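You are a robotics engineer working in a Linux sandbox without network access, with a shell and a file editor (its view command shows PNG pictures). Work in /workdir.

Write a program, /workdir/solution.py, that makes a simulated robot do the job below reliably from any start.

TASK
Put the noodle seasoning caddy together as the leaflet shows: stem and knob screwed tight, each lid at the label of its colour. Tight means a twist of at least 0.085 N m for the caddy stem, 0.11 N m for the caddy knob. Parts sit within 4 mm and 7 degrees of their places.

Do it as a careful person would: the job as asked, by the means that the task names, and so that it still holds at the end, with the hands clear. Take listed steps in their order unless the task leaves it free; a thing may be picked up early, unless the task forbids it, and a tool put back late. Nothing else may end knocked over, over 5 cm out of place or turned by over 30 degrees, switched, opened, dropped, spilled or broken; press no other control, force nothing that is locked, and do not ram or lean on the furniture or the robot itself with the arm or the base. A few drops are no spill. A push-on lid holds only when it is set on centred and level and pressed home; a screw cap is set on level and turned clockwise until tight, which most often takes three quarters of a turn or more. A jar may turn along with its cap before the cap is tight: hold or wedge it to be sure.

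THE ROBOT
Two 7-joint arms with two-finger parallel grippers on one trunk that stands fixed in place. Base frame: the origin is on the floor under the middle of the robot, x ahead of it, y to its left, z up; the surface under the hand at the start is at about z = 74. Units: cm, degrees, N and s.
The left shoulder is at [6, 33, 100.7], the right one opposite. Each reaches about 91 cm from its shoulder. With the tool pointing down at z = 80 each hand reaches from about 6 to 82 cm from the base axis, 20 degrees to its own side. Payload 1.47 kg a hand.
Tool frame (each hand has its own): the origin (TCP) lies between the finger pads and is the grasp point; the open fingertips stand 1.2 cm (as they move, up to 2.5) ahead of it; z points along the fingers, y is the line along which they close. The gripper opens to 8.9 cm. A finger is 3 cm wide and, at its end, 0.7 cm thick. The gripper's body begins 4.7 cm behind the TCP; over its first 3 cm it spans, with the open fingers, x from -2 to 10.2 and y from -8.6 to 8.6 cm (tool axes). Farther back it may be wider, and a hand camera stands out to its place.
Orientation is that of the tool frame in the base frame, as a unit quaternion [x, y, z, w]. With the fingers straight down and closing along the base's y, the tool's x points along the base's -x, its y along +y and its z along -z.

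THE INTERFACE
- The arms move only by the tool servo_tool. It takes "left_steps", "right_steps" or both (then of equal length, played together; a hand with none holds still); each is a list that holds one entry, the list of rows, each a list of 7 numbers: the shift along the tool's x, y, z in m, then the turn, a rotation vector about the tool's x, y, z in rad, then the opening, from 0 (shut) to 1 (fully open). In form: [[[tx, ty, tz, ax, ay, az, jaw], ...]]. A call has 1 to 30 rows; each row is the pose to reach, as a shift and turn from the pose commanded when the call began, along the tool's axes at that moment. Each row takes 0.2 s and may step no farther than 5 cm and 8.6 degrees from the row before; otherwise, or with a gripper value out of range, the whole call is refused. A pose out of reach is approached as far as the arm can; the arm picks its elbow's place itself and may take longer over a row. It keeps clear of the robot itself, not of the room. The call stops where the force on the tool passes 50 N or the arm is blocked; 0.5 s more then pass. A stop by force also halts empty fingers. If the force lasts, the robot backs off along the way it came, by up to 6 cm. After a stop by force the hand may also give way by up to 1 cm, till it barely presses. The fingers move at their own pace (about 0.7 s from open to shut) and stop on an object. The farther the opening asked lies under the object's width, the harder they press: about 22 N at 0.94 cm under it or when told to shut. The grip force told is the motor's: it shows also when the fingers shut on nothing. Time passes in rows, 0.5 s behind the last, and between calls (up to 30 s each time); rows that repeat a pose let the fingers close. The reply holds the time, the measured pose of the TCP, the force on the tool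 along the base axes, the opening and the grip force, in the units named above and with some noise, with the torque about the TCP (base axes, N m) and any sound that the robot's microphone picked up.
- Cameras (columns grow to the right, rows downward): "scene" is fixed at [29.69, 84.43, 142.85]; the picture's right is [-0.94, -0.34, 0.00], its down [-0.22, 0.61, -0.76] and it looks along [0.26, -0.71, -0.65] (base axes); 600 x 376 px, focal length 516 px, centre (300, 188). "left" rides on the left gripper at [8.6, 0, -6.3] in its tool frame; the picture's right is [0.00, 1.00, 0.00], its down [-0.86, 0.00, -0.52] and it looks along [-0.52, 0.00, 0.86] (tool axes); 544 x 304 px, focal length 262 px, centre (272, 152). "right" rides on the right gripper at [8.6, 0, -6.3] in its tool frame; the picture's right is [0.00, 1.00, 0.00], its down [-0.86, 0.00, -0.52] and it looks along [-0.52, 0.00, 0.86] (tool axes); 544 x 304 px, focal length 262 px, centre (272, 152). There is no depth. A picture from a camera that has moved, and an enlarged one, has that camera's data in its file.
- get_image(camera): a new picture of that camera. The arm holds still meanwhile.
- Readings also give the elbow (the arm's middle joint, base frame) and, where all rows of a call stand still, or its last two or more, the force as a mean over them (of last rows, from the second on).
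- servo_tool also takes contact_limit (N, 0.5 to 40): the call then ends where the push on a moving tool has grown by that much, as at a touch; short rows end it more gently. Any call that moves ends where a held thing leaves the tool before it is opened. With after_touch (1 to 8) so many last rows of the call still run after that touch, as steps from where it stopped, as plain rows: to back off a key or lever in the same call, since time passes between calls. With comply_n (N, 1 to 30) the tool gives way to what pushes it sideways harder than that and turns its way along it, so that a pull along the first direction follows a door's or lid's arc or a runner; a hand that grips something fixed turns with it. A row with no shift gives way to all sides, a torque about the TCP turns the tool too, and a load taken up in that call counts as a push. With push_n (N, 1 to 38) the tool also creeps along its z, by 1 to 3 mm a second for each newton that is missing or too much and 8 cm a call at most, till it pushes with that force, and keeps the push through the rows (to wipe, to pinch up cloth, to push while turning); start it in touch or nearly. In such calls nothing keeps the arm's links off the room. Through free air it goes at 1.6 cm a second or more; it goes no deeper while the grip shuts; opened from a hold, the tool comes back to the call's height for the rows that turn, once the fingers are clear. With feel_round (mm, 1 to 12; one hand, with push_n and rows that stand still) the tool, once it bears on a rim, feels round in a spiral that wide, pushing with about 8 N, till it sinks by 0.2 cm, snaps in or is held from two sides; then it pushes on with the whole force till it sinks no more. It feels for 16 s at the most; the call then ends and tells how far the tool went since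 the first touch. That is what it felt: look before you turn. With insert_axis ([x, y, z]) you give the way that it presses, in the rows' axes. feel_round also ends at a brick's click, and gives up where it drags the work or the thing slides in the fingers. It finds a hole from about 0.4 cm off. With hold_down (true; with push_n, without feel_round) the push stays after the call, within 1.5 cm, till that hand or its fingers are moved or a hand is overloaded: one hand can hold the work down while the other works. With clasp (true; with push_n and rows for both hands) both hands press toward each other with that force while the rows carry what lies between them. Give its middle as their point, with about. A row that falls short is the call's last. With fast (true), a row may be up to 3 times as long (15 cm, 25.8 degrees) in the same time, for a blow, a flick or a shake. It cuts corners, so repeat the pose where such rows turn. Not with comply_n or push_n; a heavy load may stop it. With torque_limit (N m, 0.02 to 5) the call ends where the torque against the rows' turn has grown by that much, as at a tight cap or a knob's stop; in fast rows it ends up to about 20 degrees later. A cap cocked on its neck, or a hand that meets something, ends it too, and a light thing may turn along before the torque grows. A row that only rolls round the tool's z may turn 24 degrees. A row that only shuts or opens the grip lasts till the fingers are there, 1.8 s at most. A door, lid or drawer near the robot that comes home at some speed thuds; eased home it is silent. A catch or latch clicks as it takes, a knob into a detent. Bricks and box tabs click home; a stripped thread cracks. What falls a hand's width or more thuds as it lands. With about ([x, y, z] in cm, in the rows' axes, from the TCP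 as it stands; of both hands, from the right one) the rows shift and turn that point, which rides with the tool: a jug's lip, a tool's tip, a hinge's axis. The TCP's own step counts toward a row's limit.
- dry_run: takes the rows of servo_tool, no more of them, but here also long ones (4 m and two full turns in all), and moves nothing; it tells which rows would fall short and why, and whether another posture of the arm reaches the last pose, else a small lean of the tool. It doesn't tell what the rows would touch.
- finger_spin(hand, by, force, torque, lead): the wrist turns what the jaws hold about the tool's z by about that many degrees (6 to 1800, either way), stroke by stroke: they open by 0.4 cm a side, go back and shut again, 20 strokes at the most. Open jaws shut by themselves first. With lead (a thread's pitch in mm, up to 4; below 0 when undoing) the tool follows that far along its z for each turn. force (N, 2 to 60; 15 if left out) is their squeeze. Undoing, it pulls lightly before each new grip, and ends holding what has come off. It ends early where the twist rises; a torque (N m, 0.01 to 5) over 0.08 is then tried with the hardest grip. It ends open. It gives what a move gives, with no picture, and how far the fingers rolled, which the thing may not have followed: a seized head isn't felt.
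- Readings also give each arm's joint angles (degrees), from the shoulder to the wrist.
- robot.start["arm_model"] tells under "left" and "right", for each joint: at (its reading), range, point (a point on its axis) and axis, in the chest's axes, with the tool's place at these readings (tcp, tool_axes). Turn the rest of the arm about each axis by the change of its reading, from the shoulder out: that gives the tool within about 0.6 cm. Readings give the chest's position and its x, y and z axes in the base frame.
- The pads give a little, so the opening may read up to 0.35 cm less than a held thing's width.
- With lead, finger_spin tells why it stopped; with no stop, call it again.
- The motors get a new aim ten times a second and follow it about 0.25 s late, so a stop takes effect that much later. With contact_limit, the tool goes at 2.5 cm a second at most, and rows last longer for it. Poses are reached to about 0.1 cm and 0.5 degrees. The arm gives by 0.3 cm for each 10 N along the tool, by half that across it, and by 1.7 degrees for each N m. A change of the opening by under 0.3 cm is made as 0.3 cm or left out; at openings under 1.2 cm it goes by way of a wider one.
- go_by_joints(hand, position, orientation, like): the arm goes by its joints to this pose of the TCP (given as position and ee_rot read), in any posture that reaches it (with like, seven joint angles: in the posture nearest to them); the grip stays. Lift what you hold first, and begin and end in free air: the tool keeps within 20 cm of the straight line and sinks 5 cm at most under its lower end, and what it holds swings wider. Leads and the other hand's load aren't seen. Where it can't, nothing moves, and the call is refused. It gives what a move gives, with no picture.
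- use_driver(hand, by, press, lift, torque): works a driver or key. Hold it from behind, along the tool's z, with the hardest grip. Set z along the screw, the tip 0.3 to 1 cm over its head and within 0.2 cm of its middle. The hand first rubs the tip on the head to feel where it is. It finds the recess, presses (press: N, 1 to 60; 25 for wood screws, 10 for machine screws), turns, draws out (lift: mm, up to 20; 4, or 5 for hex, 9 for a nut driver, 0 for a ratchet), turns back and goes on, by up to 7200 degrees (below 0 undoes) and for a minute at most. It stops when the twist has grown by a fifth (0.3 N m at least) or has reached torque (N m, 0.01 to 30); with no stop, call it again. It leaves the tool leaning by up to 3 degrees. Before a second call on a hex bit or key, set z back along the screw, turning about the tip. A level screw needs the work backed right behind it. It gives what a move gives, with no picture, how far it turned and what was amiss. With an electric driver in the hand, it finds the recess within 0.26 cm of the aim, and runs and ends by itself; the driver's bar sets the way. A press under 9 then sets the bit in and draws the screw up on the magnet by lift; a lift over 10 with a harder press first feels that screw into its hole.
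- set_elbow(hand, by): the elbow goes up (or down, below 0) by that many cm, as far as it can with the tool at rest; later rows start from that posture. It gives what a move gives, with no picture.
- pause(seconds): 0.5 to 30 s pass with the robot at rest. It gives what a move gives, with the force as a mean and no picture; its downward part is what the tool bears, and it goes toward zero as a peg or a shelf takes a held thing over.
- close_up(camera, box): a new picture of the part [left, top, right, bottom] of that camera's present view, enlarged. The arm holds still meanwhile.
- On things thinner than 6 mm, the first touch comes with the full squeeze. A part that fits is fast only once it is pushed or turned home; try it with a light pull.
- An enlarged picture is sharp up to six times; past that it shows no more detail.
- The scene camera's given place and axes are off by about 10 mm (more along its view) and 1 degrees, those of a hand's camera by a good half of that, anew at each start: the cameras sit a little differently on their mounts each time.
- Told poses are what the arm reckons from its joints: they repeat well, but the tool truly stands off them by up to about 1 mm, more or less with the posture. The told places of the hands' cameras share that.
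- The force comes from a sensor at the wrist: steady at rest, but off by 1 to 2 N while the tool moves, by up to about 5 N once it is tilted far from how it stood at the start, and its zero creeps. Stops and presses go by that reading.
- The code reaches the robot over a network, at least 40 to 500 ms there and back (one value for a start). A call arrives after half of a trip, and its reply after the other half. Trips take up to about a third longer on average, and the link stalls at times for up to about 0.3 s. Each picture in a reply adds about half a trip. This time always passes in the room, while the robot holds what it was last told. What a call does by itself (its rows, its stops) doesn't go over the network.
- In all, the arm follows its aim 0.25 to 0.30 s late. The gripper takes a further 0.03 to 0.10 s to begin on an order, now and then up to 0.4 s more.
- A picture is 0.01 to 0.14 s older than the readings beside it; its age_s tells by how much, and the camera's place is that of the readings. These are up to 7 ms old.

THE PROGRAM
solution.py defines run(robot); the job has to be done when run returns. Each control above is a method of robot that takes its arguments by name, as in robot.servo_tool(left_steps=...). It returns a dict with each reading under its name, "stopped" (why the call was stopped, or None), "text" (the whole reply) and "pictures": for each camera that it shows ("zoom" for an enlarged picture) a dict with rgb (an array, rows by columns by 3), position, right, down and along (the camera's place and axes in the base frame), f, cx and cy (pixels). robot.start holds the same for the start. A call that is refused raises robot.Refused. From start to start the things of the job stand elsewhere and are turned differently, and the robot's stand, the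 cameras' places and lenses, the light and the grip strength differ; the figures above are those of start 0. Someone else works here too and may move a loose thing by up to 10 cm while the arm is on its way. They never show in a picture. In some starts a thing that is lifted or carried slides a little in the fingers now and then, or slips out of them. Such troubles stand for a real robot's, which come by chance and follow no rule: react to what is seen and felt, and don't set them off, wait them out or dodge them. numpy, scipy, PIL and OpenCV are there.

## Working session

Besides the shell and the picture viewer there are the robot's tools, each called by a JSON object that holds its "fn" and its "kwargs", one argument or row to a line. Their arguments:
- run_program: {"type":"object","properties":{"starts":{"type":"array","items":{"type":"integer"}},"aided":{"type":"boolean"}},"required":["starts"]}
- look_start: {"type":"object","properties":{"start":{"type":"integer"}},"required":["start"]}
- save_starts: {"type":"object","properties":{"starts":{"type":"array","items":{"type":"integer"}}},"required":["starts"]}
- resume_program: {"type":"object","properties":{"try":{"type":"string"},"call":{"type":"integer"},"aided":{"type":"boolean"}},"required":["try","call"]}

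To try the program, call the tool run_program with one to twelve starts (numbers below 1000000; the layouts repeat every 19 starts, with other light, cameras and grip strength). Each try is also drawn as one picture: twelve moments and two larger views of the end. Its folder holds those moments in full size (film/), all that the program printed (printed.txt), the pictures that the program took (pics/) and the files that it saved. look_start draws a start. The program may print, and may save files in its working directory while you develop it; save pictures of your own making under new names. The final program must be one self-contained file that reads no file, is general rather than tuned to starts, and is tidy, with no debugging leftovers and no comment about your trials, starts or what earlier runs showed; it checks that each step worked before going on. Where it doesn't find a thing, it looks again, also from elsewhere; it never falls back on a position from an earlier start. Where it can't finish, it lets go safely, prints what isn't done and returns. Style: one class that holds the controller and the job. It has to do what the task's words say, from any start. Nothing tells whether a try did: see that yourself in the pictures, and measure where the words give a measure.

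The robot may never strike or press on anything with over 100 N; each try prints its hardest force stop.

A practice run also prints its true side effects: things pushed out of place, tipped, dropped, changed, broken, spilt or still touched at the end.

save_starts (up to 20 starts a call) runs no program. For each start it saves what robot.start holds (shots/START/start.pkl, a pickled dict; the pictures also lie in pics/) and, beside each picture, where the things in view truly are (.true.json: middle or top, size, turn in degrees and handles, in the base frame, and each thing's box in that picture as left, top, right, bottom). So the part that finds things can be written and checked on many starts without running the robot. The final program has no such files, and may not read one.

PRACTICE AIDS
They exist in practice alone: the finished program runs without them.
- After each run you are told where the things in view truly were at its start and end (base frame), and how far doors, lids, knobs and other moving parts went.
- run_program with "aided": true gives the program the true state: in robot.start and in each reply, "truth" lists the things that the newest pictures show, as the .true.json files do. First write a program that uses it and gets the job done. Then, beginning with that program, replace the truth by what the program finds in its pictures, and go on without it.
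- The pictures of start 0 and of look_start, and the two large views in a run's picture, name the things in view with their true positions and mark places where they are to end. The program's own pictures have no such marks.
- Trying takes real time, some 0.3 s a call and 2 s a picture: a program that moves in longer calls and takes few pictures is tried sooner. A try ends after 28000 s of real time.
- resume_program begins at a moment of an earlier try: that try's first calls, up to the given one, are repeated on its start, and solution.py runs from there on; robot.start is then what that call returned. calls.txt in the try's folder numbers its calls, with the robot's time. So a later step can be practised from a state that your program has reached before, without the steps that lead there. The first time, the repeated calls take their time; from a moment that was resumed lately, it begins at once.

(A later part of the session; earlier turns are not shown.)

```bash
cd /workdir && ls && wc -l src/*.py dev/*.py && cat src/1_geom.py src/2_shapes.py
```

```text
dev
lay.py
log.txt
mk.sh
mont.py
pics
runs
shots
solution.py
src
start0
v
    89 src/1_geom.py
    74 src/2_shapes.py
   196 src/3_vision.py
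   244 src/4_find.py
   113 src/5_hand.py
   143 src/6_plan.py
   177 src/7_robot.py
   169 src/8_look.py
   319 src/9_job.py
    73 dev/base.py
    19 dev/e1.py
    25 dev/e2.py
    22 dev/e3.py
    34 dev/e4.py
    31 dev/e5.py
    11 dev/e6.py
    12 dev/e7.py
    37 dev/fit0.py
    47 dev/full.py
    18 dev/gv.py
    29 dev/lib.py
    19 dev/ov.py
     9 dev/pm.py
    17 dev/prof.py
    12 dev/room.py
    40 dev/shim.py
     9 dev/sv.py
    27 dev/t1.py
    30 dev/t10.py
    26 dev/t11.py
    29 dev/t12.py
    17 dev/t2.py
    35 dev/t3.py
    21 dev/t4.py
    10 dev/t5.py
    20 dev/t6.py
    27 dev/t7.py
    30 dev/t8.py
    20 dev/t9.py
  2280 total
"""Puts the noodle seasoning caddy together: stem, knob, pots, lids, spoons.

Every part is found by matching its known shape to the hand cameras' pictures. Grasps are
chosen with a model of the hand, so that it keeps clear of everything else on the table.
Lengths are in cm, angles in degrees, forces in N and torques in N m.
"""
from collections import Counter
from functools import cache
from types import SimpleNamespace

import cv2
import numpy as np
from scipy.optimize import least_squares, linear_sum_assignment
from scipy.spatial.transform import Rotation

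UP = np.array([0.0, 0.0, 1.0])
TABLE = 74.0


# ---------------------------------------------------------------- geometry

def unit(vector):
    return vector / np.maximum(np.linalg.norm(vector, axis=-1, keepdims=True), 1e-9)


def dot(a, b):
    return (a * b).sum(axis=-1, keepdims=True)


def heading(angle):
    return np.array([np.cos(np.radians(angle)), np.sin(np.radians(angle)), 0.0])


def bearing(vector):
    return np.degrees(np.arctan2(vector[1], vector[0]))


def wrap(angle):
    return (angle + 180) % 360 - 180


def gap(a, b):
    """Distance between two points as seen from above."""
    return np.hypot(a[0] - b[0], a[1] - b[1])


def frame(position=(0, 0, 0), turn=(0, 0, 0)):
    """A pose as a 4 x 4 matrix, from a position and a rotation vector."""
    pose = np.eye(4)
    pose[:3, :3] = cv2.Rodrigues(np.radians(np.asarray(turn, float)))[0]
    pose[:3, 3] = position
    return pose


def carry(pose, points):
    return np.asarray(points, float) @ pose[:3, :3].T + pose[:3, 3]


def shifted(pose, shift):
    return frame(shift) @ pose


def angle_between(a, b):
    return np.degrees(np.arccos(np.clip(unit(a) @ unit(b), -1, 1)))


def tool_pose(position, yaw, lean=(0, 0)):
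    """The tool pointing down with its camera toward yaw, its fingers then swung toward lean."""
    return frame(position, (lean[1], -lean[0], 0)) @ frame(turn=yaw * UP) @ np.diag([1, -1, -1, 1])


def yaw_and_lean(pose):
    lean = unit(pose[:2, 2]) * angle_between(pose[:3, 2], -UP)
    return bearing((frame(turn=(-lean[1], lean[0], 0)) @ pose)[:3, 0]), lean


def circle(radius, z, count=32):
    angles = np.linspace(0, 2 * np.pi, count, endpoint=False)
    return np.column_stack([radius * np.cos(angles), radius * np.sin(angles), np.full(count, z)])


def lathe(*profile):
    """The corners of a convex turned piece, from (radius, z) pairs."""
    return np.vstack([circle(radius, z) for radius, z in profile])


def lattice(xs, ys, zs):
    return np.array([[x, y, z] for x in xs for y in ys for z in zs], float)

# ---------------------------------------------------------------- the parts

PAINTS = ("red", "yellow", "green", "blue")
PARTS = ("stem", "knob", *["pot"] * 4, *PAINTS, *["spoon"] * 4)
TRAY_TOP, STEM_SHOULDER, POT_HEIGHT, LID_PLUG, LID_HEIGHT = 1.6, 11.5, 6.8, 0.7, 1.6
SPOON_LENGTH, SPOON_HEAD = 6.9, 2.0
RINGS = lattice((-4.33, 4.33), (-4.33, 4.33), [TRAY_TOP])
LABELS = lattice((-4.3, 4.3), (-8.5, 8.5), [TRAY_TOP])
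LEAFLET_FACE = frame(turn=(0, -62, 0))
LEAFLET_PLAN = carry(LEAFLET_FACE, [(1.2, -10.8, 0), (1.2, -19.9, 0), (10.4, -19.9, 0), (10.4, -10.8, 0)])


def shape(solids, marks=()):
    """Convex solids and flat outlines with their colours. An outline has its colour on its left."""
    return SimpleNamespace(solids=solids, marks=marks)


def lid_shape(paint):
    return shape([(paint, lathe((2.15, 0), (2.35, 0.2), (2.35, LID_PLUG))),
                  (paint, lathe((2.75, LID_PLUG), (2.75, 1.5), (2.65, LID_HEIGHT)))],
                 [("hole", circle(0.93, 1.45))])


SHAPES = {
    "tray": shape([("wood", lattice((-9.03, 9.03), (-9.84, 9.84), (0.8, 1.2)))],
                  [("shine", bead + ring) for ring in RINGS for bead in (circle(3.14, 1.2), circle(2.84, 0.95)[::-1])]),
    "block": shape([("wood", lattice((-9, 9), (-3, 3), (0, 7.8)))]),
    "leaflet": shape([("paper", np.array([(x, y, z) for x, z in ((0, 0), (14, 26.5), (19.3, 0)) for y in (-21, 21)]))],
                     [("wood", LEAFLET_PLAN[::-1])]),
    "stem": shape([("metal", lathe((1.4, 0), (1.4, 0.35))),
                   ("metal", lathe((0.8, 0.35), (0.8, STEM_SHOULDER))),
                   ("metal", lathe((0.28, STEM_SHOULDER), (0.28, 12.4)))]),
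    "knob": shape([("wood", lathe((1.2, 0), (1.2, 1.0))),
                   ("wood", lathe((1.2, 1.0), (1.8, 1.5), (1.8, 2.9), (1.3, 3.4)))]),
    "pot": shape([("glass", lathe((2.7, 0), (2.7, POT_HEIGHT)))],
                 [("glass", circle(2.45, POT_HEIGHT)[::-1])]),
    "spoon": shape([("wood", lathe((1.25, 0), (1.25, 1.7), (0.95, SPOON_HEAD))),
                    ("wood", lathe((0.6, -0.8), (0.85, -0.55), (0.85, 0))),
                    ("metal", lathe((0.16, -5.1), (0.16, -0.8))),
                    ("metal", lathe((0.05, -SPOON_LENGTH), (0.45, -6.6), (0.65, -5.9), (0.45, -5.2)))]),
    **{paint: lid_shape(paint) for paint in PAINTS},
}


# How a part lies on its side: the height of its origin, and how steeply its axis rises.
# A lid doesn't stay so, but tips over to stand the right way up.
LYING = {"spoon": (1.24, 9), "stem": (1.42, -3), "knob": (1.8, 0), "pot": (2.7, 0), **dict.fromkeys(PAINTS, (3.2, 15))}
STANCES = {"spoon": ["lying"], "stem": ["standing", "lying"], "knob": ["standing", "lying", "upturned"],
           "pot": ["standing", "lying", "upturned"], **dict.fromkeys(PAINTS, ["standing", "upturned"])}


def corners_of(kind):
    return np.vstack([solid for _, solid in SHAPES[kind].solids])


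def turned_over(kind):
    """The half turn that swaps a part's two ends."""
    return frame(corners_of(kind)[:, 2].max() * UP, (180, 0, 0))


def resting_pose(kind, stance, x=0, y=0, yaw=0):
    """How a thing rests on the table. One that lies has its lower end toward yaw."""
    pose = frame((x, y, TABLE), yaw * UP)
    if stance == "lying":
        height, slope = LYING[kind]
        return pose @ frame(height * UP, (0, slope - 90, 0))
    return pose @ turned_over(kind) if stance == "upturned" else pose


def stance_of(thing):
    if thing.kind == "spoon" or abs(thing.pose[2, 2]) < 0.7:
        return "lying"
    return "standing" if thing.pose[2, 2] > 0 else "upturned"
```

```bash
cd /workdir && cat src/7_robot.py src/8_look.py
```

```text
# ---------------------------------------------------------------- the job

class CaddyBuilder:
    """The controller and the job. A step that goes wrong raises RuntimeError and is begun anew."""

    def __init__(self, robot):
        self.robot = robot
        self.readings = dict(robot.start)
        self.jaw = dict.fromkeys(HANDS, OPEN)
        self.mount = {hand: np.eye(4) for hand in HANDS}
        self.white = {hand: table_colour(robot.start["pictures"][hand]["rgb"]) for hand in HANDS}
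        self.parked = set()
        self.tray = None
        self.loose = []
        self.seats = []
        self.beyond_parts = None
        self.load = None
        self.setbacks = 0
        self.refuted = []
        self.misses = Counter()

    # ---- controls

    def call(self, control, **arguments):
        reply = getattr(self.robot, control)(**arguments)
        self.readings.update(reply)
        load = self.load
        if load and ("left the tool" in (reply.get("stopped") or "")
                     or self.readings[load.hand + "_opening"] < load.way.width - 1.0):
            self.load = None
            raise RuntimeError(f"the {load.kind} has left the fingers")
        return reply

    def tool(self, hand):
        pose = frame(self.readings[hand + "_position"])
        pose[:3, :3] = Rotation.from_quat(self.readings[hand + "_ee_rot"]).as_matrix()
        return pose

    def servo(self, hand, poses, **limits):
        """Plays these poses as rows, and gives the reason if the call is stopped."""
        steps = np.linalg.inv(self.tool(hand)) @ np.array(poses)
        rows = np.column_stack([steps[:, :3, 3] / 100, Rotation.from_matrix(steps[:, :3, :3]).as_rotvec(),
                                np.full(len(steps), self.jaw[hand] / OPEN)])
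        self.parked.discard(hand)
        return self.call("servo_tool", **{hand + "_steps": [rows.tolist()]}, **limits)["stopped"]

    def set_jaw(self, hand, opening):
        self.jaw[hand] = float(np.clip(opening, 0, OPEN))
        self.servo(hand, [self.tool(hand)] * 2)
        return self.readings[hand + "_opening"]

    def stations(self, hand, goal):
        """The tool's pose and the goal as rows of x, y, z, yaw and lean, the yaw unwound for the wrist."""
        roll = MIRROR[hand] * self.readings[hand + "_joint angles"][6]
        rows = []
        for pose in (self.tool(hand), goal):
            yaw, lean = yaw_and_lean(pose)
            arm = posture(hand, pose)
            stays = not rows or abs(wrap(yaw - rows[0][3])) < 12
            unwound = bearing(arm.outward) + (roll if stays else arm.roll)
            rows.append([*pose[:3, 3], unwound + wrap(yaw - unwound), *lean])
        return np.array(rows)

    def follow(self, hand, start, end, stride=4.0, **limits):
        """Goes straight from one station to another, starting and ending gently."""
        step = end - start
        length = max(np.linalg.norm(step[:3]) / stride, (abs(step[3]) + np.linalg.norm(step[4:])) / 8)
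        calls = int(length / 23) + 1
        share = np.linspace(0, 1, int(1.25 * length / calls) + 2)[1:]
        share -= 0.2 * np.sin(2 * np.pi * share) / (2 * np.pi)
        for index in range(calls):
            stopped = self.servo(hand, station_poses(hand, start + np.outer((index + share) / calls, step)), **limits)
            if stopped:
                return stopped
        return None

    def move(self, hand, goal, stride=4.0):
        stopped = self.follow(hand, *self.stations(hand, goal), stride)
        if stopped:
            raise RuntimeError(f"the {hand} hand was {stopped}")

    def rise(self, hand, height, stride=4.0):
        self.move(hand, shifted(self.tool(hand), height * UP), stride)

    def settle(self, hand, goal, point=(0, 0, 0)):
        """Moves to a pose nearby, till a point that rides with the tool is exactly in its place."""
        for _ in range(3):
            self.move(hand, goal, 2.0)
            if np.linalg.norm(carry(self.tool(hand), point) - carry(goal, point)) < 0.05:
                return

    def feel_down(self, hand, depth, stride=0.2, force=4.0):
        """Lowers the tool that far at most. Tells whether it touched something."""
        goal = shifted(self.tool(hand), -depth * UP)
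        return bool(self.follow(hand, *self.stations(hand, goal), stride, contact_limit=force))

    def press(self, hand, force):
        """Pushes straight down with that force, whichever way the tool leans."""
        if angle_between(self.tool(hand)[:3, 2], -UP) < 10:
            self.servo(hand, [self.tool(hand)] * 5, push_n=force)
        else:
            self.feel_down(hand, 0.8, 0.06, force - 2)

    def wiggle_in(self, hand):
        """Feels round under a light push till what bears on an edge sinks in."""
        tool = self.tool(hand)
        self.servo(hand, [tool] * 5, push_n=8, feel_round=3, insert_axis=(-tool[2, :3]).tolist())

    def jump(self, hand, goal):
        """Goes by the joints, high over the table, and ends with the elbow up."""
        if self.tool(hand)[2, 3] < HIGH - 1:
            self.rise(hand, HIGH - self.tool(hand)[2, 3])
        arm = posture(hand, goal)
        like = [-MIRROR[hand] * bearing(arm.outward), 10, 0, 100, 0, 70, MIRROR[hand] * arm.roll]
        self.parked.discard(hand)
        stopped = self.call("go_by_joints", hand=hand, position=goal[:3, 3].tolist(), like=np.array(like).tolist(),
                            orientation=Rotation.from_matrix(goal[:3, :3]).as_quat().tolist())["stopped"]
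        if stopped:
            raise RuntimeError(f"the {hand} hand was {stopped}")

    def park(self, hand):
        if hand not in self.parked:
            self.jump(hand, PARKS[hand])
            self.set_jaw(hand, 2.0)
            self.parked.add(hand)

    def raise_elbow(self, hand):
        """An elbow that has drifted sideways could meet a wall, and cramps the wrist."""
        elbow = self.readings[hand + "_elbow"] - SHOULDER[hand]
        if abs(np.cross(posture(hand, self.tool(hand)).outward, elbow)[2]) > 5:
            self.call("set_elbow", hand=hand, by=15)

    def travel(self, hand, goal, opening=None):
        """Goes up as far as is needed to clear everything, across, and down to the goal with that opening."""
        self.park(OTHER[hand])
        now = self.readings[hand + "_opening"]
        sky, fingers = self.room(hand, slack=2.0), finger_points(now, opening or now)
        ends = self.stations(hand, goal)
        for level in np.arange(ends[:, 2].min(), 120, 1.5):
            raised = np.maximum(ends, np.where(np.arange(6) == 2, level, -np.inf))
            poses = station_poses(hand, np.linspace(*raised, 50))
            room = hand_clearance(hand, poses, fingers, sky)
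            if self.load:
                cargo = np.vstack(solids_of(self.load.kind, self.load.pose))
                room = np.minimum(room, clearance(sky, carry_all(poses, cargo) - 0.8 * UP))
            if room.min() == MARGINS[-1]:
                break
        else:
            raise RuntimeError(f"the {hand} hand has no free way")
        for leg, (start, end) in enumerate(((ends[0], raised[0]), raised, (raised[1], ends[1]))):
            if leg == 2 and opening and abs(opening - now) > 0.2:
                self.set_jaw(hand, opening)
            if abs(end - start).max() > 0.05:
                among_things = leg != 1 and min(start[2], end[2]) < 100
                stopped = self.follow(hand, start, end, 1.0 if among_things else 4.0)
                if stopped:
                    raise RuntimeError(f"the {hand} hand was {stopped}")
                self.raise_elbow(hand)
        if angle_between(self.tool(hand)[:3, 0], goal[:3, 0]) > 3 or gap(self.tool(hand)[:, 3], goal[:, 3]) > 1:
            raise RuntimeError(f"the {hand} hand fell short")

    def look(self, hand, at=None, radius=None):
        """A picture from the hand's camera, enlarged round a point if one is given."""
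        tool = self.tool(hand)
        blockers = [carry(tool, solid) for solid in finger_solids(self.readings[hand + "_opening"])]
        if at is None:
            picture = self.call("get_image", camera=hand)["pictures"][hand]
        else:
            wide = self.robot.start["pictures"][hand]
            x, y, z = carry(np.linalg.inv(tool @ LENS @ self.mount[hand]), at)
            size = np.array(wide["rgb"].shape[1::-1])
            half = size / 2 * np.clip(2 * radius * wide["f"] / z / size[1], 1 / 6, 1)
            middle = np.clip(wide["f"] * np.array([x, y]) / z + (wide["cx"], wide["cy"]), half, size - half)
            box = np.r_[middle - half, middle + half].round().astype(int).tolist()
            picture = self.call("close_up", camera=hand, box=box)["pictures"]["zoom"]
        return make_view(picture, hand, self.white[hand], self.mount[hand], blockers)

    # ---- knowing where things are

    def things(self):
        """Everything on the table, the parts that are in their places included."""
        placed = [seat for seat in self.seats if seat.filled]
        return [self.tray] * bool(self.tray) + self.loose + placed

    def room(self, hand, *without, slack=0.0):
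        """The skyline that a hand has to clear: the things, the parked hand, and a wall that may stand at the right."""
        things = self.things()
        wall = min([-33] + [thing.pose[1, 3] for thing in things]) - 12 - slack
        xs, ys = PARK_ROOM[OTHER[hand]]
        fences = [lattice((0, 114), (-64, wall), [200]),
                  lattice(np.add(xs, (0, -slack)), np.add(ys, (slack, -slack)), [200])]
        return skyline(fences + [piece for thing in things if not any(thing is other for other in without)
                                 for piece in columns(thing)])

    def place_tray(self, pose):
        self.tray.pose = pose
        for seat in self.seats:
            seat.pose = pose @ seat.place

    def sweep(self, shift):
        """Pictures of the whole table from above."""
        views = []
        for hand in ("right", "left"):
            self.park(OTHER[hand])
            for x, y in SURVEY[hand] + np.array(shift):
                yaw = bearing(np.array([x, y, 0]) - SHOULDER[hand])
                self.jump(hand, within_reach(hand, tool_pose((x, y, 110), yaw, 28 * heading(yaw)[:2]), 1.5))
                if self.jaw[hand] < OPEN:
                    self.set_jaw(hand, OPEN)
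                views.append(self.look(hand))
        return views

    def find_tray(self, views):
        """Finds the tray where it was, or else anywhere, with the parts that it holds."""
        if self.seats and self.refit(self.tray, views, 0.4):
            return True
        placed = [seat for seat in self.seats if seat.filled]
        fits = []
        for _, place in candidates(views, *caddy_probes(self.seats) if self.seats else PROBES["tray"]):
            guess = thing_at("tray", resting_pose("tray", "standing", *place))
            hiders = [solid for seat in placed for solid in solids_of(seat.kind, guess.pose @ seat.place)]
            fits.append(fit(views, "tray", guess.pose, sliding(guess, 0.4), hiders))
        best = max(fits, key=lambda match: match.support)
        if best.support > 0.4:
            self.tray = self.tray or thing_at("tray", best.pose)
            self.place_tray(best.pose)
        return best.support > 0.4

    def recognise(self, views):
        """Renews the list of things from these views, and gives the kinds that they don't show."""
        for view in views:
            view.pose = view.told @ self.mount[view.hand]
        if not self.find_tray(views):
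            return ["tray"]
        wanted = Counter(["leaflet", "block", *PARTS]) - Counter(seat.kind for seat in self.seats if seat.filled)
        sure, self.loose = [thing for thing in self.loose if thing.checked], []
        for thing in find_all(views, wanted.elements(), self.things(), self.refuted, self.setbacks > 0):
            same = [old for old in sure if old.kind == thing.kind and gap(middle_of(old), middle_of(thing)) < 0.7]
            self.loose.append(same[0] if same else thing)
        return list((wanted - Counter(thing.kind for thing in self.loose)).elements())

    def survey(self):
        """Finds all things anew, looking from other places too if some are missing."""
        views = []
        for shift in ((0, 0), (-7, -9), (-5, 9)):
            views += self.sweep(shift)
            if not self.recognise(views):
                break
        if not self.tray:
            raise RuntimeError("the tray isn't to be seen")
        return views

    def calibrate(self, hand):
        """Measures how the hand's camera sits, on the tray or on the lids, whichever lies better for it."""
        marks = [thing for thing in self.things() if thing.kind in (PAINTS if hand == "right" else ["tray"])]
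        target = min(marks or [self.tray], key=lambda thing: gap(thing.pose[:, 3], (46, -5)))
        middle, outward = target.pose[:3, 3] + 1.5 * UP, bearing(target.pose[:3, 3] - SHOULDER[hand])
        views = []
        for roll, distance, lean, way in CALIBRATION:
            pose = viewpoint(middle, outward + roll, lean * heading(outward + way)[:2], distance)
            self.travel(hand, within_reach(hand, pose, 1.0), OPEN)
            views.append(self.look(hand, middle, 10.5))
        marks = [thing for thing in marks + [target] * (not marks) if gap(thing.pose[:, 3], middle) < 14]
        mount = camera_mount(views, marks, self.things())
        if mount is None:
            raise RuntimeError(f"the {hand} camera's views don't agree")
        self.mount[hand] = mount

    def lay_out_seats(self, views):
        """The places of all parts, in the leaflet's order."""
        rings = list(zip(RINGS, label_colours(views, self.tray.pose)))
        places = [("stem", TRAY_TOP * UP), ("knob", (TRAY_TOP + STEM_SHOULDER) * UP)]
        places += [("pot", ring) for ring, _ in rings]
        places += [(paint, ring + (POT_HEIGHT - LID_PLUG) * UP) for ring, paint in rings]
        places += [("spoon", ring + (POT_HEIGHT - LID_PLUG + LID_HEIGHT) * UP) for ring, _ in rings]
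        self.seats = [SimpleNamespace(kind=kind, place=frame(place), filled=False) for kind, place in places]
        self.place_tray(self.tray.pose)
        self.beyond_parts = outside([middle_of(thing) for thing in self.things()])
        for thing in self.loose:
            thing.checked = thing.kind != "spoon"

    def refit(self, thing, views, shift):
        """Corrects a thing's pose from these views, and tells whether they show it."""
        hiders = hiders_of(thing, self.things())
        if self.load:
            hiders += solids_of(self.load.kind, self.load_pose())
        result = fit(views, thing.kind, thing.pose, sliding(thing, shift), hiders)
        if result.support < 0.4:
            return False
        if thing is self.tray:
            self.place_tray(result.pose)
        else:
            thing.pose = result.pose
        return True

    def inspect(self, thing):
        """Looks closely at a thing from the two sides from which it shows best."""
        points = np.array([solid.mean(axis=0) for solid in solids_of(thing.kind, thing.pose)])
        middle = points.mean(axis=0)
        hand = min(HANDS, key=lambda hand: gap(middle, SHOULDER[hand]) - 4 * (hand not in self.parked))
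        outward = heading(bearing(middle - SHOULDER[hand]))[:2]
        poses = np.array([viewpoint(middle, yaw, lean * heading(yaw)[:2] + reach * outward, 27)
                          for yaw in range(0, 360, 30) for lean in (0, 18) for reach in (0, 15, 30)])
        sky, lenses = self.room(hand, thing), (poses @ LENS)[:, :3, 3]
        rays = points[:, None] + np.linspace(0.05, 0.7, 30)[:, None] * (lenses[:, None, None] - points[:, None])
        worth = merits(hand, poses, finger_points(OPEN), self.room(hand)) * (0.02 + (clearance(sky, rays) > 0).mean(axis=1) ** 2)
        views = []
        for _ in range(2):
            best = worth.argmax()
            self.travel(hand, poses[best], OPEN)
            views.append(self.look(hand, middle, 8.5 if thing.kind == "stem" else 6.5))
            worth *= 0.05 + ramp(np.linalg.norm(lenses - lenses[best], axis=1), 3, 16)
        result = identify(views, thing, hiders_of(thing, self.things()))
        if result.support < 0.4:
            self.refuted.append(thing)
            raise RuntimeError(f"the {thing.kind} isn't where it seemed to be")
        thing.pose, thing.checked = result.pose, True

    def load_pose(self):
        return self.tool(self.load.hand) @ self.load.pose

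    def see_load(self):
        """Measures how the held part sits in the fingers; it may have slid."""
        load, tool, pose = self.load, self.tool(self.load.hand), self.load_pose()
        corners = np.vstack(solids_of(load.kind, pose))
        view = self.look(load.hand, middle_of(thing_at(load.kind, pose)), 1.2 + 0.5 * np.ptp(corners, axis=0).max())
        axes, lever = tool[:3, :3].T, pose[:3, 3] - carry(tool, (0, 0, 1.5))
        slides, turns = np.hstack([axes * [[0.2], [0.08], [0.2]], 0 * axes]), axes * [[0.6], [2.5], [0.6]]
        freedoms = np.vstack([slides, np.hstack([np.cross(np.radians(turns), lever), turns])])
        result = fit([view], load.kind, pose, freedoms if load.kind == "spoon" else slides)
        if result.support < 0.8:
            starts = [fit([view], load.kind, shifted(pose, -sunk * UP), freedoms[[0, 2, 4]] * spread).pose
                      for sunk in (0, 0.7, 1.4, 2.1) for spread in (1, 3)]
            slid = max((fit([view], load.kind, start, freedoms) for start in starts), key=lambda match: match.support)
            result = slid if slid.support > result.support + 0.1 else result
        if result.support < 0.3:
            raise RuntimeError(f"the {load.kind} doesn't show in the fingers")
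        load.pose = np.linalg.inv(tool) @ result.pose

    def see_tray(self, hand):
        """Follows the tray, which shifts as it is worked on and may have been moved."""
        view = self.look(hand)
        view.blockers += solids_of(self.load.kind, self.load_pose())
        if not self.find_tray([view]):
            raise RuntimeError("the tray isn't where it was")
```

```bash
cd /workdir && cat src/9_job.py; cat dev/shim.py dev/full.py
```

```text
    # ---- planning

    def plan(self, thing, goals, goal_worth=1.0, seat=None):
        """The best hand and grip for taking a thing to one of the goal poses, or None."""
        best, stance = None, stance_of(thing)
        for hand in HANDS:
            sky = self.room(hand, thing, *self.under(seat))
            for way in grips_for(thing.kind, stance):
                enough, worth = best.worth if best else 0, way.worth * 0.6 ** self.misses[id(way)]
                if worth <= enough or seat and not way.seats:
                    continue
                taking = merits(hand, above_table(thing.pose @ sides(stance) @ way.pose, way.fingers), way.fingers, sky)
                if worth * taking.max() <= enough:
                    continue
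                ends = shifted(goals, way.short * bool(seat) * UP) @ way.pose
                putting = goal_worth * merits(hand, ends if seat else above_table(ends, way.fingers), way.fingers, sky)
                worth *= taking.max() * putting.max()
                if worth > enough:
                    best = SimpleNamespace(worth=worth, hand=hand, way=way, thing=thing, seat=seat,
                                           side=SPINS[taking.argmax()], goal=goals[putting.argmax()])
        return best

    def under(self, seat):
        """The placed parts that a seat rests on, from the lowest up."""
        return [other for other in self.seats if seat and other.filled and other is not seat
                and gap(other.place[:, 3], seat.place[:, 3]) < 1]

    def free_places(self, thing, stance):
        """Poses on the table for a thing, each with its worth by the room round it and the way to it."""
        cells = np.argwhere(self.beyond_parts[::10, ::10] == 0) * 10
        poses = np.array([resting_pose(thing.kind, stance, *CORNER + CELL * cell, yaw)
                          for cell in cells for yaw in (range(0, 360, 30) if stance == "lying" else [0])])
        footprint = carry_all(poses, corners_of(thing.kind)[::4])[..., :2]
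        bare = (self.room("left")[0] < TABLE + 0.2).astype(np.uint8)
        room = FINE * cv2.distanceTransform(bare, cv2.DIST_L2, 3)[tuple(((footprint - FINE_CORNER) / FINE).astype(int).T)]
        beyond = self.beyond_parts[tuple(((footprint - CORNER) / CELL).astype(int).clip(0, np.array(CELLS) - 1).T)]
        distances = np.linalg.norm(poses[:, :3, 3] - thing.pose[:3, 3], axis=1)
        worth = ramp(room.min(axis=0), 0.7, 4) * (beyond.max(axis=0) < 2) * (1 - 0.006 * distances)
        return poses[worth > 0], worth[worth > 0]

    def plan_moving(self, thing, stance):
        """A plan for setting a thing down in that stance, at a place from which it can well be taken on."""
        poses, worth = self.free_places(thing, stance)
        if len(poses) and stance in STANCES[thing.kind]:
            way, sky = grips_for(thing.kind, stance)[0], self.room("left", thing)
            worth *= 0.05 + np.max([merits("left", poses @ side @ way.pose, way.fingers, sky)
                                    for side in sides(stance)[::6]], axis=0)
        spins = sides(stance)[::3]
        best = np.argsort(-worth)[:240 // len(spins)]
        goals = (poses[best, None] @ spins).reshape(-1, 4, 4)
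        return self.plan(thing, goals, np.repeat(worth[best], len(spins))) if len(best) else None

    def plan_advance(self, thing, seat):
        """A plan for seating a part, or for turning it toward upright if it has fallen."""
        if stance_of(thing) == STANCES[thing.kind][0]:
            return self.plan(thing, seat.pose @ SPINS, seat=seat)
        return self.plan_moving(thing, QUARTER_TURN[stance_of(thing)])

    def plan_shifting(self, things):
        for thing in things:
            if not thing.checked:
                self.inspect(thing)
        return best_of(self.plan_moving(thing, stance_of(thing)) for thing in things)

    def spoons_on(self, middle, radius):
        """The loose spoons that reach over a round place."""
        axis = np.outer(np.linspace(-SPOON_LENGTH + 0.4, 1.6, 12), UP)
        return [thing for thing in self.loose if thing.kind == "spoon"
                and min(gap(point, middle) for point in carry(thing.pose, axis)) < radius]

    def next_plan(self, seats):
        """What to move next so that one of these seats gets its part."""
        kinds = {seat.kind for seat in seats}
        for thing in self.loose:
            if not thing.checked and thing.kind in STANCES and (thing.kind != "spoon" or "spoon" in kinds):
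                self.inspect(thing)
        parts = [thing for thing in self.loose if thing.kind in kinds]
        if not parts:
            raise RuntimeError(f"no {seats[0].kind} is to be seen")
        covered = [(middle_of(part), STANDING_GRIPS[part.kind][0] / 2) for part in parts if part.kind != "spoon"]
        clearing = self.plan_shifting([spoon for place in covered for spoon in self.spoons_on(*place)])
        if clearing:
            return clearing
        direct = best_of(self.plan_advance(part, seat) for part in parts for seat in seats if part.kind == seat.kind)
        if direct and direct.worth > 0.3:
            return direct
        shifting = self.plan_shifting(parts)
        if direct and not (shifting and shifting.worth > 2 * direct.worth and "spoon" in kinds):
            return direct
        neighbours = [thing for thing in self.loose if thing.kind in STANCES and thing.kind not in kinds
                      and min(gap(middle_of(thing), middle_of(part)) for part in parts) < 11]
        plan = shifting or self.plan_shifting(neighbours)
        if not plan:
            raise RuntimeError(f"no grip reaches the {seats[0].kind}")
        return plan

    # ---- handling

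    def take(self, plan):
        """Picks a part up. Gives up, to plan anew, if a last close look shows that there is no room for the grip."""
        hand, way, thing = plan.hand, plan.way, plan.thing
        thing.pose = thing.pose @ plan.side
        self.travel(hand, within_reach(hand, shifted(thing.pose @ way.pose, HOVER * UP)), way.opening)
        view = self.look(hand)
        for other in self.things():
            if gap(middle_of(other), middle_of(thing)) < 22 and seems_gone(view, other, self.things()):
                other.checked = False
                raise RuntimeError(f"the {other.kind} has been moved")
        thing.checked = False
        size = np.ptp(corners_of(thing.kind), axis=0).max()
        if not self.refit(thing, [self.look(hand, middle_of(thing), 1.5 + size / 2)], 0.4):
            raise RuntimeError(f"the {thing.kind} isn't where it was")
        goal = above_table(thing.pose @ way.pose, way.fingers)
        if not hand_clearance(hand, goal[None], way.fingers, self.room(hand, thing))[0]:
            thing.checked = True
            return False
        self.settle(hand, shifted(goal, 0.6 * HOVER * UP), (0, 0, 2))
        if self.feel_down(hand, self.tool(hand)[2, 3] - goal[2, 3], 0.45) and self.tool(hand)[2, 3] > goal[2, 3] + 0.25:
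            self.misses[id(way)] += 1
            raise RuntimeError(f"the fingers met something on their way to the {thing.kind}")
        if not -0.5 < self.set_jaw(hand, 0) - way.width < 0.4:
            self.misses[id(way)] += way.width != STANDING_GRIPS.get(thing.kind, [0])[0]
            self.set_jaw(hand, way.opening)
            raise RuntimeError(f"the fingers missed the {thing.kind}")
        self.loose = [other for other in self.loose if other is not thing]
        self.load = SimpleNamespace(hand=hand, kind=thing.kind, way=way, origin=thing.pose,
                                    pose=np.linalg.inv(self.tool(hand)) @ thing.pose)
        return True

    def let_go(self):
        """Opens the fingers, and gives the pose in which the part is left."""
        pose, load, self.load = self.load_pose(), self.load, None
        self.set_jaw(load.hand, load.way.width + 1.0)
        return pose

    def tool_for(self, pose, lift=0.0):
        """The tool's pose that has the held part at this pose, or that much above it."""
        return shifted(pose, lift * UP) @ np.linalg.inv(self.load.pose)

    def set_down(self, goal):
        """Sets the held part on the table."""
        hand, kind = self.load.hand, self.load.kind
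        self.travel(hand, within_reach(hand, self.tool_for(goal, 4)))
        self.see_load()
        self.move(hand, self.tool_for(goal, 1.2), 1.0)
        self.feel_down(hand, 1.5, force=3.0)
        x, y = self.let_go()[:2, 3]
        self.loose.append(thing_at(kind, shifted(goal, (x - goal[0, 3], y - goal[1, 3], 0))))
        self.rise(hand, HOVER, 1.5)

    def best_spin(self, seat, spin):
        """Which way round the held part goes in most easily. The way chosen before is kept if it will do."""
        load = self.load
        tools = self.tool_for(seat.pose @ SPINS, load.way.short)
        worth = merits(load.hand, tools, load.way.fingers, self.room(load.hand, *self.under(seat)))
        if seat.kind in TWISTS:
            worth *= ramp(abs(posture(load.hand, tools).roll - 110), 150, 0)
        if not worth.any():
            raise RuntimeError(f"the {seat.kind} can't be put in its place with this grip")
        return worth.argmax() if spin is None or worth[spin] < 0.5 * worth.max() else spin

    def aim(self, seat, lift):
        """Holds the part that high over its seat, by sight. Gives the pose that it is to end in."""
        hand, spin = self.load.hand, None
        for _ in range(4):
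            spin = self.best_spin(seat, spin)
            self.travel(hand, within_reach(hand, self.tool_for(seat.pose @ SPINS[spin], lift + 2.5)))
            self.see_load()
            if seat.kind != "spoon":
                self.see_tray(hand)
            if gap(self.load_pose()[:, 3], seat.pose[:, 3]) < 1.5 and angle_between(self.load_pose()[:3, 2], UP) < 3:
                break
        goal = seat.pose @ SPINS[spin]
        if seat.kind == "spoon":
            self.move(hand, self.tool_for(goal, lift + 0.3), 1.0)
            self.see_load()
        if seat.kind in ("knob", "spoon"):
            base = self.under(seat)[-1]
            if self.refit(base, [self.look(hand, seat.pose[:3, 3], 4.5)], 0.12 if seat.kind == "knob" else 0.3):
                goal[:2, 3] = base.pose[:2, 3]
            elif seat.kind == "spoon":
                raise RuntimeError(f"the {base.kind} lid isn't where it was")
        self.settle(hand, self.tool_for(goal, lift), carry(self.load.pose, corners_of(seat.kind)[:, 2].min() * UP))
        return goal

    def fit_in(self, seat):
        """Lowers the held part into its seat, feeling for the way in if it lands on the edge."""
        hand, (entry, leeway) = self.load.hand, ENTRIES.get(seat.kind, ENTRIES["lid"])
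        for attempt in range(3):
            floor = self.aim(seat, entry + 0.6)[2, 3] + self.load.way.short

            def height():
                return self.load_pose()[2, 3] - floor

            if seat.kind == "spoon":
                self.feel_down(hand, height(), 0.25, 2.5)
            else:
                self.feel_down(hand, height() + 0.5)
                if height() > leeway or attempt:
                    self.wiggle_in(hand)
                self.press(hand, 5 if seat.kind in TWISTS else 9)
            if height() < leeway:
                return
            self.rise(hand, entry + 1 - height(), 1.0)
        raise RuntimeError(f"the {seat.kind} won't go into its place")

    def screw_tight(self, seat):
        """Gives the held part its first turn, spins it down its thread, and tries it with a measured twist."""
        hand, way, needed = self.load.hand, self.load.way, TWISTS[seat.kind]
        axis, self.load = frame((*self.load_pose()[:2, 3], seat.pose[2, 3] + 0.5)), None
        self.servo(hand, [axis @ frame(turn=-angle * UP) @ np.linalg.inv(axis) @ self.tool(hand)
                          for angle in range(8, 241, 8)], push_n=5)
        self.set_jaw(hand, way.width + 0.8)
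        self.settle(hand, tool_pose(carry(axis, way.pose[:3, 3]), yaw_and_lean(self.tool(hand))[0]))
        for _ in range(6):
            if abs(self.set_jaw(hand, 0) - way.width) > 0.5:
                break
            stopped = self.call("finger_spin", hand=hand, by=1080, force=15, torque=1.2 * needed, lead=1)["stopped"]
            self.jaw[hand] = self.readings[hand + "_opening"]
            if stopped and self.twist(hand, 1.6 * needed) > 1.25 * needed:
                return
        raise RuntimeError(f"the {seat.kind} doesn't come tight")

    def twist(self, hand, torque):
        """Turns the part clockwise up to that torque, bearing down so that the tray stays. Gives the torque reached."""
        here, opening = self.tool(hand), self.jaw[hand]
        if posture(hand, here).roll < -100:
            self.move(hand, here @ frame(turn=-90 * UP))
        self.set_jaw(hand, 0)
        self.rise(hand, -0.25)
        rest, reached = self.readings[hand + "_moment"][2], 0.0
        for _ in range(30):
            self.servo(hand, [self.tool(hand) @ frame(turn=1.5 * UP)] * 2)
            reached = max(reached, self.readings[hand + "_moment"][2] - rest)
            if reached > torque:
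                break
        self.set_jaw(hand, opening)
        return reached

    def push_home(self, hand, seat):
        """Presses on a spoon's head with the shut fingers, and feels by its height whether it is home."""
        self.rise(hand, 4.5, 1.5)
        self.set_jaw(hand, 0)
        points = carry(self.tool(hand), finger_points(0))
        tip = points[points[:, 2] < points[:, 2].min() + 0.15].mean(axis=0) * (1, 1, 0) + points[:, 2].min() * UP
        top = self.under(seat)[-1].pose[:3, 3] + (LID_HEIGHT + SPOON_HEAD) * UP
        home = shifted(self.tool(hand), top - tip)
        self.settle(hand, shifted(home, 1.6 * UP))
        self.feel_down(hand, 2.4)
        if self.tool(hand)[2, 3] > home[2, 3] + 0.25:
            self.wiggle_in(hand)
        if abs(self.tool(hand)[2, 3] - home[2, 3]) > 0.45:
            raise RuntimeError("the spoon isn't home")

    def carry_out(self, plan):
        hand, seat = plan.hand, plan.seat
        if not self.take(plan):
            return
        if not seat:
            self.set_down(plan.goal)
            return
        self.fit_in(seat)
        if seat.kind in TWISTS:
            self.screw_tight(seat)
        else:
            self.let_go()
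        if seat.kind == "spoon":
            self.push_home(hand, seat)
        seat.filled = True
        self.rise(hand, HOVER, 1.5)

    # ---- the whole job

    def free_hands(self):
        """Puts back what is held, and opens any fingers that may still be on something."""
        if self.load:
            self.set_down(self.load.origin)
        for hand in HANDS:
            if self.jaw[hand] == 0:
                self.set_jaw(hand, self.readings[hand + "_opening"] + 1.0)

    def open_seats(self):
        """The empty seats of the leaflet's first step that isn't finished; of like ones, the farthest."""
        for kinds in (["stem"], ["knob"], ["pot"], PAINTS, ["spoon"]):
            seats = [seat for seat in self.seats if seat.kind in kinds and not seat.filled]
            seats.sort(key=lambda seat: -gap(seat.pose[:, 3], SHOULDER["left"]))
            if seats:
                return seats[:1] if len(kinds) == 1 else seats
        return []

    def work(self):
        """Looks where everything is, and goes on with the job from there."""
        self.free_hands()
        views = self.survey()
        if not self.seats:
            for hand in HANDS:
                self.calibrate(hand)
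            self.recognise(views)
            self.lay_out_seats(views)
        for _ in range(40):
            if not self.open_seats():
                return
            self.carry_out(self.next_plan(self.open_seats()))

    def build(self):
        while self.setbacks < 8:
            try:
                self.work()
                break
            except (RuntimeError, self.robot.Refused) as trouble:
                print("Setback:", trouble)
                self.setbacks += 1
        for hand in HANDS:
            self.park(hand)
        print("Not done:", [seat.kind for seat in self.seats if not seat.filled])


def run(robot):
    CaddyBuilder(robot).build()

# ---- dev shim
import pickle,time,traceback
np.set_printoptions(precision=2,suppress=True,linewidth=200)
LOGF=open('log.txt','w');TRUTH={};VIEWS=[];B=[None]
def log(*a):
    print(f"[{B[0].readings['clock']:.0f}]",*a,file=LOGF,flush=True)
def kindof(n):
    for k in PAINTS+('tray','stem','knob','block','leaflet','spoon','pot'):
        if k in n:return k
def true_mid(kind,pose):
    return carry(pose,{'spoon':(0,0,-2.45),'leaflet':(9.65,0,13.3),'tray':(0,0,1.5),'block':(0,0,3.9),'stem':(0,0,6.25),'knob':(0,0,1.7),'pot':(0,0,3.4)}.get(kind,(0,0,.8)))
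def true_err(kind,pose):
    c=true_mid(kind,pose);L=[np.array(t['centre']) for t in B[0].readings.get('truth',[]) if kindof(t['name'])==kind]
    return min((c-x for x in L),key=np.linalg.norm) if L else None
def wrap_method(name,after):
    f=getattr(CaddyBuilder,name)
    def g(self,*a,**k):
        r=f(self,*a,**k);after(self,r,*a,**k);return r
    setattr(CaddyBuilder,name,g)
MINY=[0]
def _call(self,r,control,**k):
    MINY[0]=min(MINY[0],self.readings['right_elbow'][1] if self.readings['clock']>12 else 0)
    odd=[l for l in r['text'].split('\n') if 'leant' in l or ('out of reach' in l and control!='set_elbow') or 'sound' in l or 'heard' in l]
    if (r.get('stopped') and 'as much as was asked' not in r['stopped'] and 'sank' not in r['stopped']) or odd: log('  call',control,r.get('stopped'),odd)
    for t in r.get('truth',[]):TRUTH[t['name'],tuple(t['centre'])]=t
wrap_method('call',_call)
def _look(self,v,hand,*a):
    VIEWS.append(dict(hand=hand,rgb=np.round(v.rgb*self.white[hand]).astype(np.uint8),told=v.told,pose=v.pose,f=v.f,centre=v.centre,blockers=v.blockers,tool=self.tool(hand),clock=self.readings['clock'],zoom=bool(a),
       things=[(t.kind,t.pose.copy()) for t in self.things()],load=self.load and (self.load.kind,self.load.pose.copy())));v.n=len(VIEWS)-1
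wrap_method('look',_look)
_fit=fit;LAST=[None];ALL=[]
def fit(*a,**k):
    LAST[0]=_fit(*a,**k);ALL.append(LAST[0]);del ALL[:-30];return LAST[0]
wrap_method('refit',lambda self,r,thing,views,shift:log('  refit',thing.kind,[v.n for v in views],r,f'{LAST[0].support:.2f}',thing.pose[:3,3],'err',true_err(thing.kind,thing.pose)))
wrap_method('recognise',lambda self,r,views:log('recognise',[v.n for v in views][::7],'missing',r,' '.join(f"{t.kind}({t.pose[0,3]:.0f},{t.pose[1,3]:.0f})" for t in self.things() if not hasattr(t,'filled'))))
wrap_method('calibrate',lambda self,r,h:log('mount',h,self.mount[h][:3,3],Rotation.from_matrix(self.mount[h][:3,:3]).as_rotvec(degrees=True)))
def dump(b):
    pickle.dump(dict(views=VIEWS,truth=list(TRUTH.values()),white=b.white,mount=b.mount,things=[(t.kind,t.pose) for t in b.things()],seats=[(s.kind,s.place,s.filled) for s in b.seats]),open('data.pkl','wb'))
    log('min right elbow y',MINY[0],'pictures',len(VIEWS))
def pre_method(name,before):
    f=getattr(CaddyBuilder,name)
    def g(self,*a,**k):
        before(self,*a,**k);return f(self,*a,**k)
    setattr(CaddyBuilder,name,g)
def _plan(self,p):
    g=p.thing.pose@p.side@p.way.pose;y,l=yaw_and_lean(g)
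    log('PLAN',p.thing.kind,stance_of(p.thing)[:4],p.thing.pose[:2,3],p.hand,'SEAT' if p.seat else 'SHIFT',p.goal[:2,3],f'worth {p.worth:.2f} w {p.way.width} open {p.way.opening:.1f} z {g[2,3]:.1f} yaw {y:.0f} lean',l.round(),'call',NC[0])
NC=[0]
def _count(self,*a,**k):NC[0]+=1
pre_method('call',_count)
pre_method('carry_out',_plan)
SUP=[0]
def _sl(self):self._old=self.load.pose.copy();ALL.clear()
pre_method('see_load',_sl)
def _sl2(self,r):
    SUP[0]=[f.support for f in ALL if np.allclose(f.pose,self.load_pose())][0]
    d=self.load.pose[:3,3]-self._old[:3,3];log('  load',len(VIEWS)-1,f'{SUP[0]:.2f} d',d,'tilt',round(angle_between(self.load.pose[:3,2],self._old[:3,2]),1),'w',self.readings[self.load.hand+'_opening'],'err',true_err(self.load.kind,self.load_pose()))
wrap_method('see_load',_sl2)
wrap_method('feel_down',lambda self,r,h,*a,**k:self.load and log('  down',r,self.load_pose()[:3,3],self.readings[h+'_ft_force']))
wrap_method('press',lambda self,r,h,*a,**k:log('  press',a,k,self.load_pose()[:3,3] if self.load else self.tool(h)[:3,3],self.readings[h+'_ft_force']))
wrap_method('wiggle_in',lambda self,r,h:log('  wiggle',self.load_pose()[:3,3] if self.load else self.tool(h)[:3,3],self.readings[h+'_ft_force']))
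wrap_method('inspect',lambda self,r,t:log('  inspect',t.kind,len(VIEWS)-1,stance_of(t),t.pose[:3,3],'axis',t.pose[:3,2],f'{IDS[0].support:.2f}','err',true_err(t.kind,t.pose)))
_id=identify;IDS=[None]
def identify(*a):
    IDS[0]=_id(*a);return IDS[0]
def _ph(self,r,h,seat):
    log('  home',round(carry(self.tool(h),finger_points(0))[:,2].min()-85.3,2),self.readings[h+'_ft_force'])
wrap_method('push_home',_ph)
_c=CaddyBuilder.call
def _cc(self,c,**k):
    l=self.load
    try:return _c(self,c,**k)
    except RuntimeError:
        log('DROP',l.kind,'from',l.origin[:3,3],'at',(self.tool(l.hand)@l.pose)[:3,3],'open',self.readings[l.hand+'_opening'],self.readings['stopped'],[x for x in self.readings['text'].split('\n') if 'thud' in x]);raise
CaddyBuilder.call=_cc
wrap_method('twist',lambda self,r,h,n:log('  twist',round(r,3),self.tool(h)[:3,3]))
wrap_method('call',lambda self,r,c,**k:c=='finger_spin' and log('  spin',r.get('fingers rolled'),self.tool(k['hand'])[:3,3]))
_print=print
def print(*a,**k):
    if 'file' not in k: log('PRINT',*a)
    _print(*a,**k)
def run(robot):
    b=B[0]=CaddyBuilder(robot)
    try: b.build()
    except Exception: log(traceback.format_exc());_print('CRASH')
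    dump(b)
```

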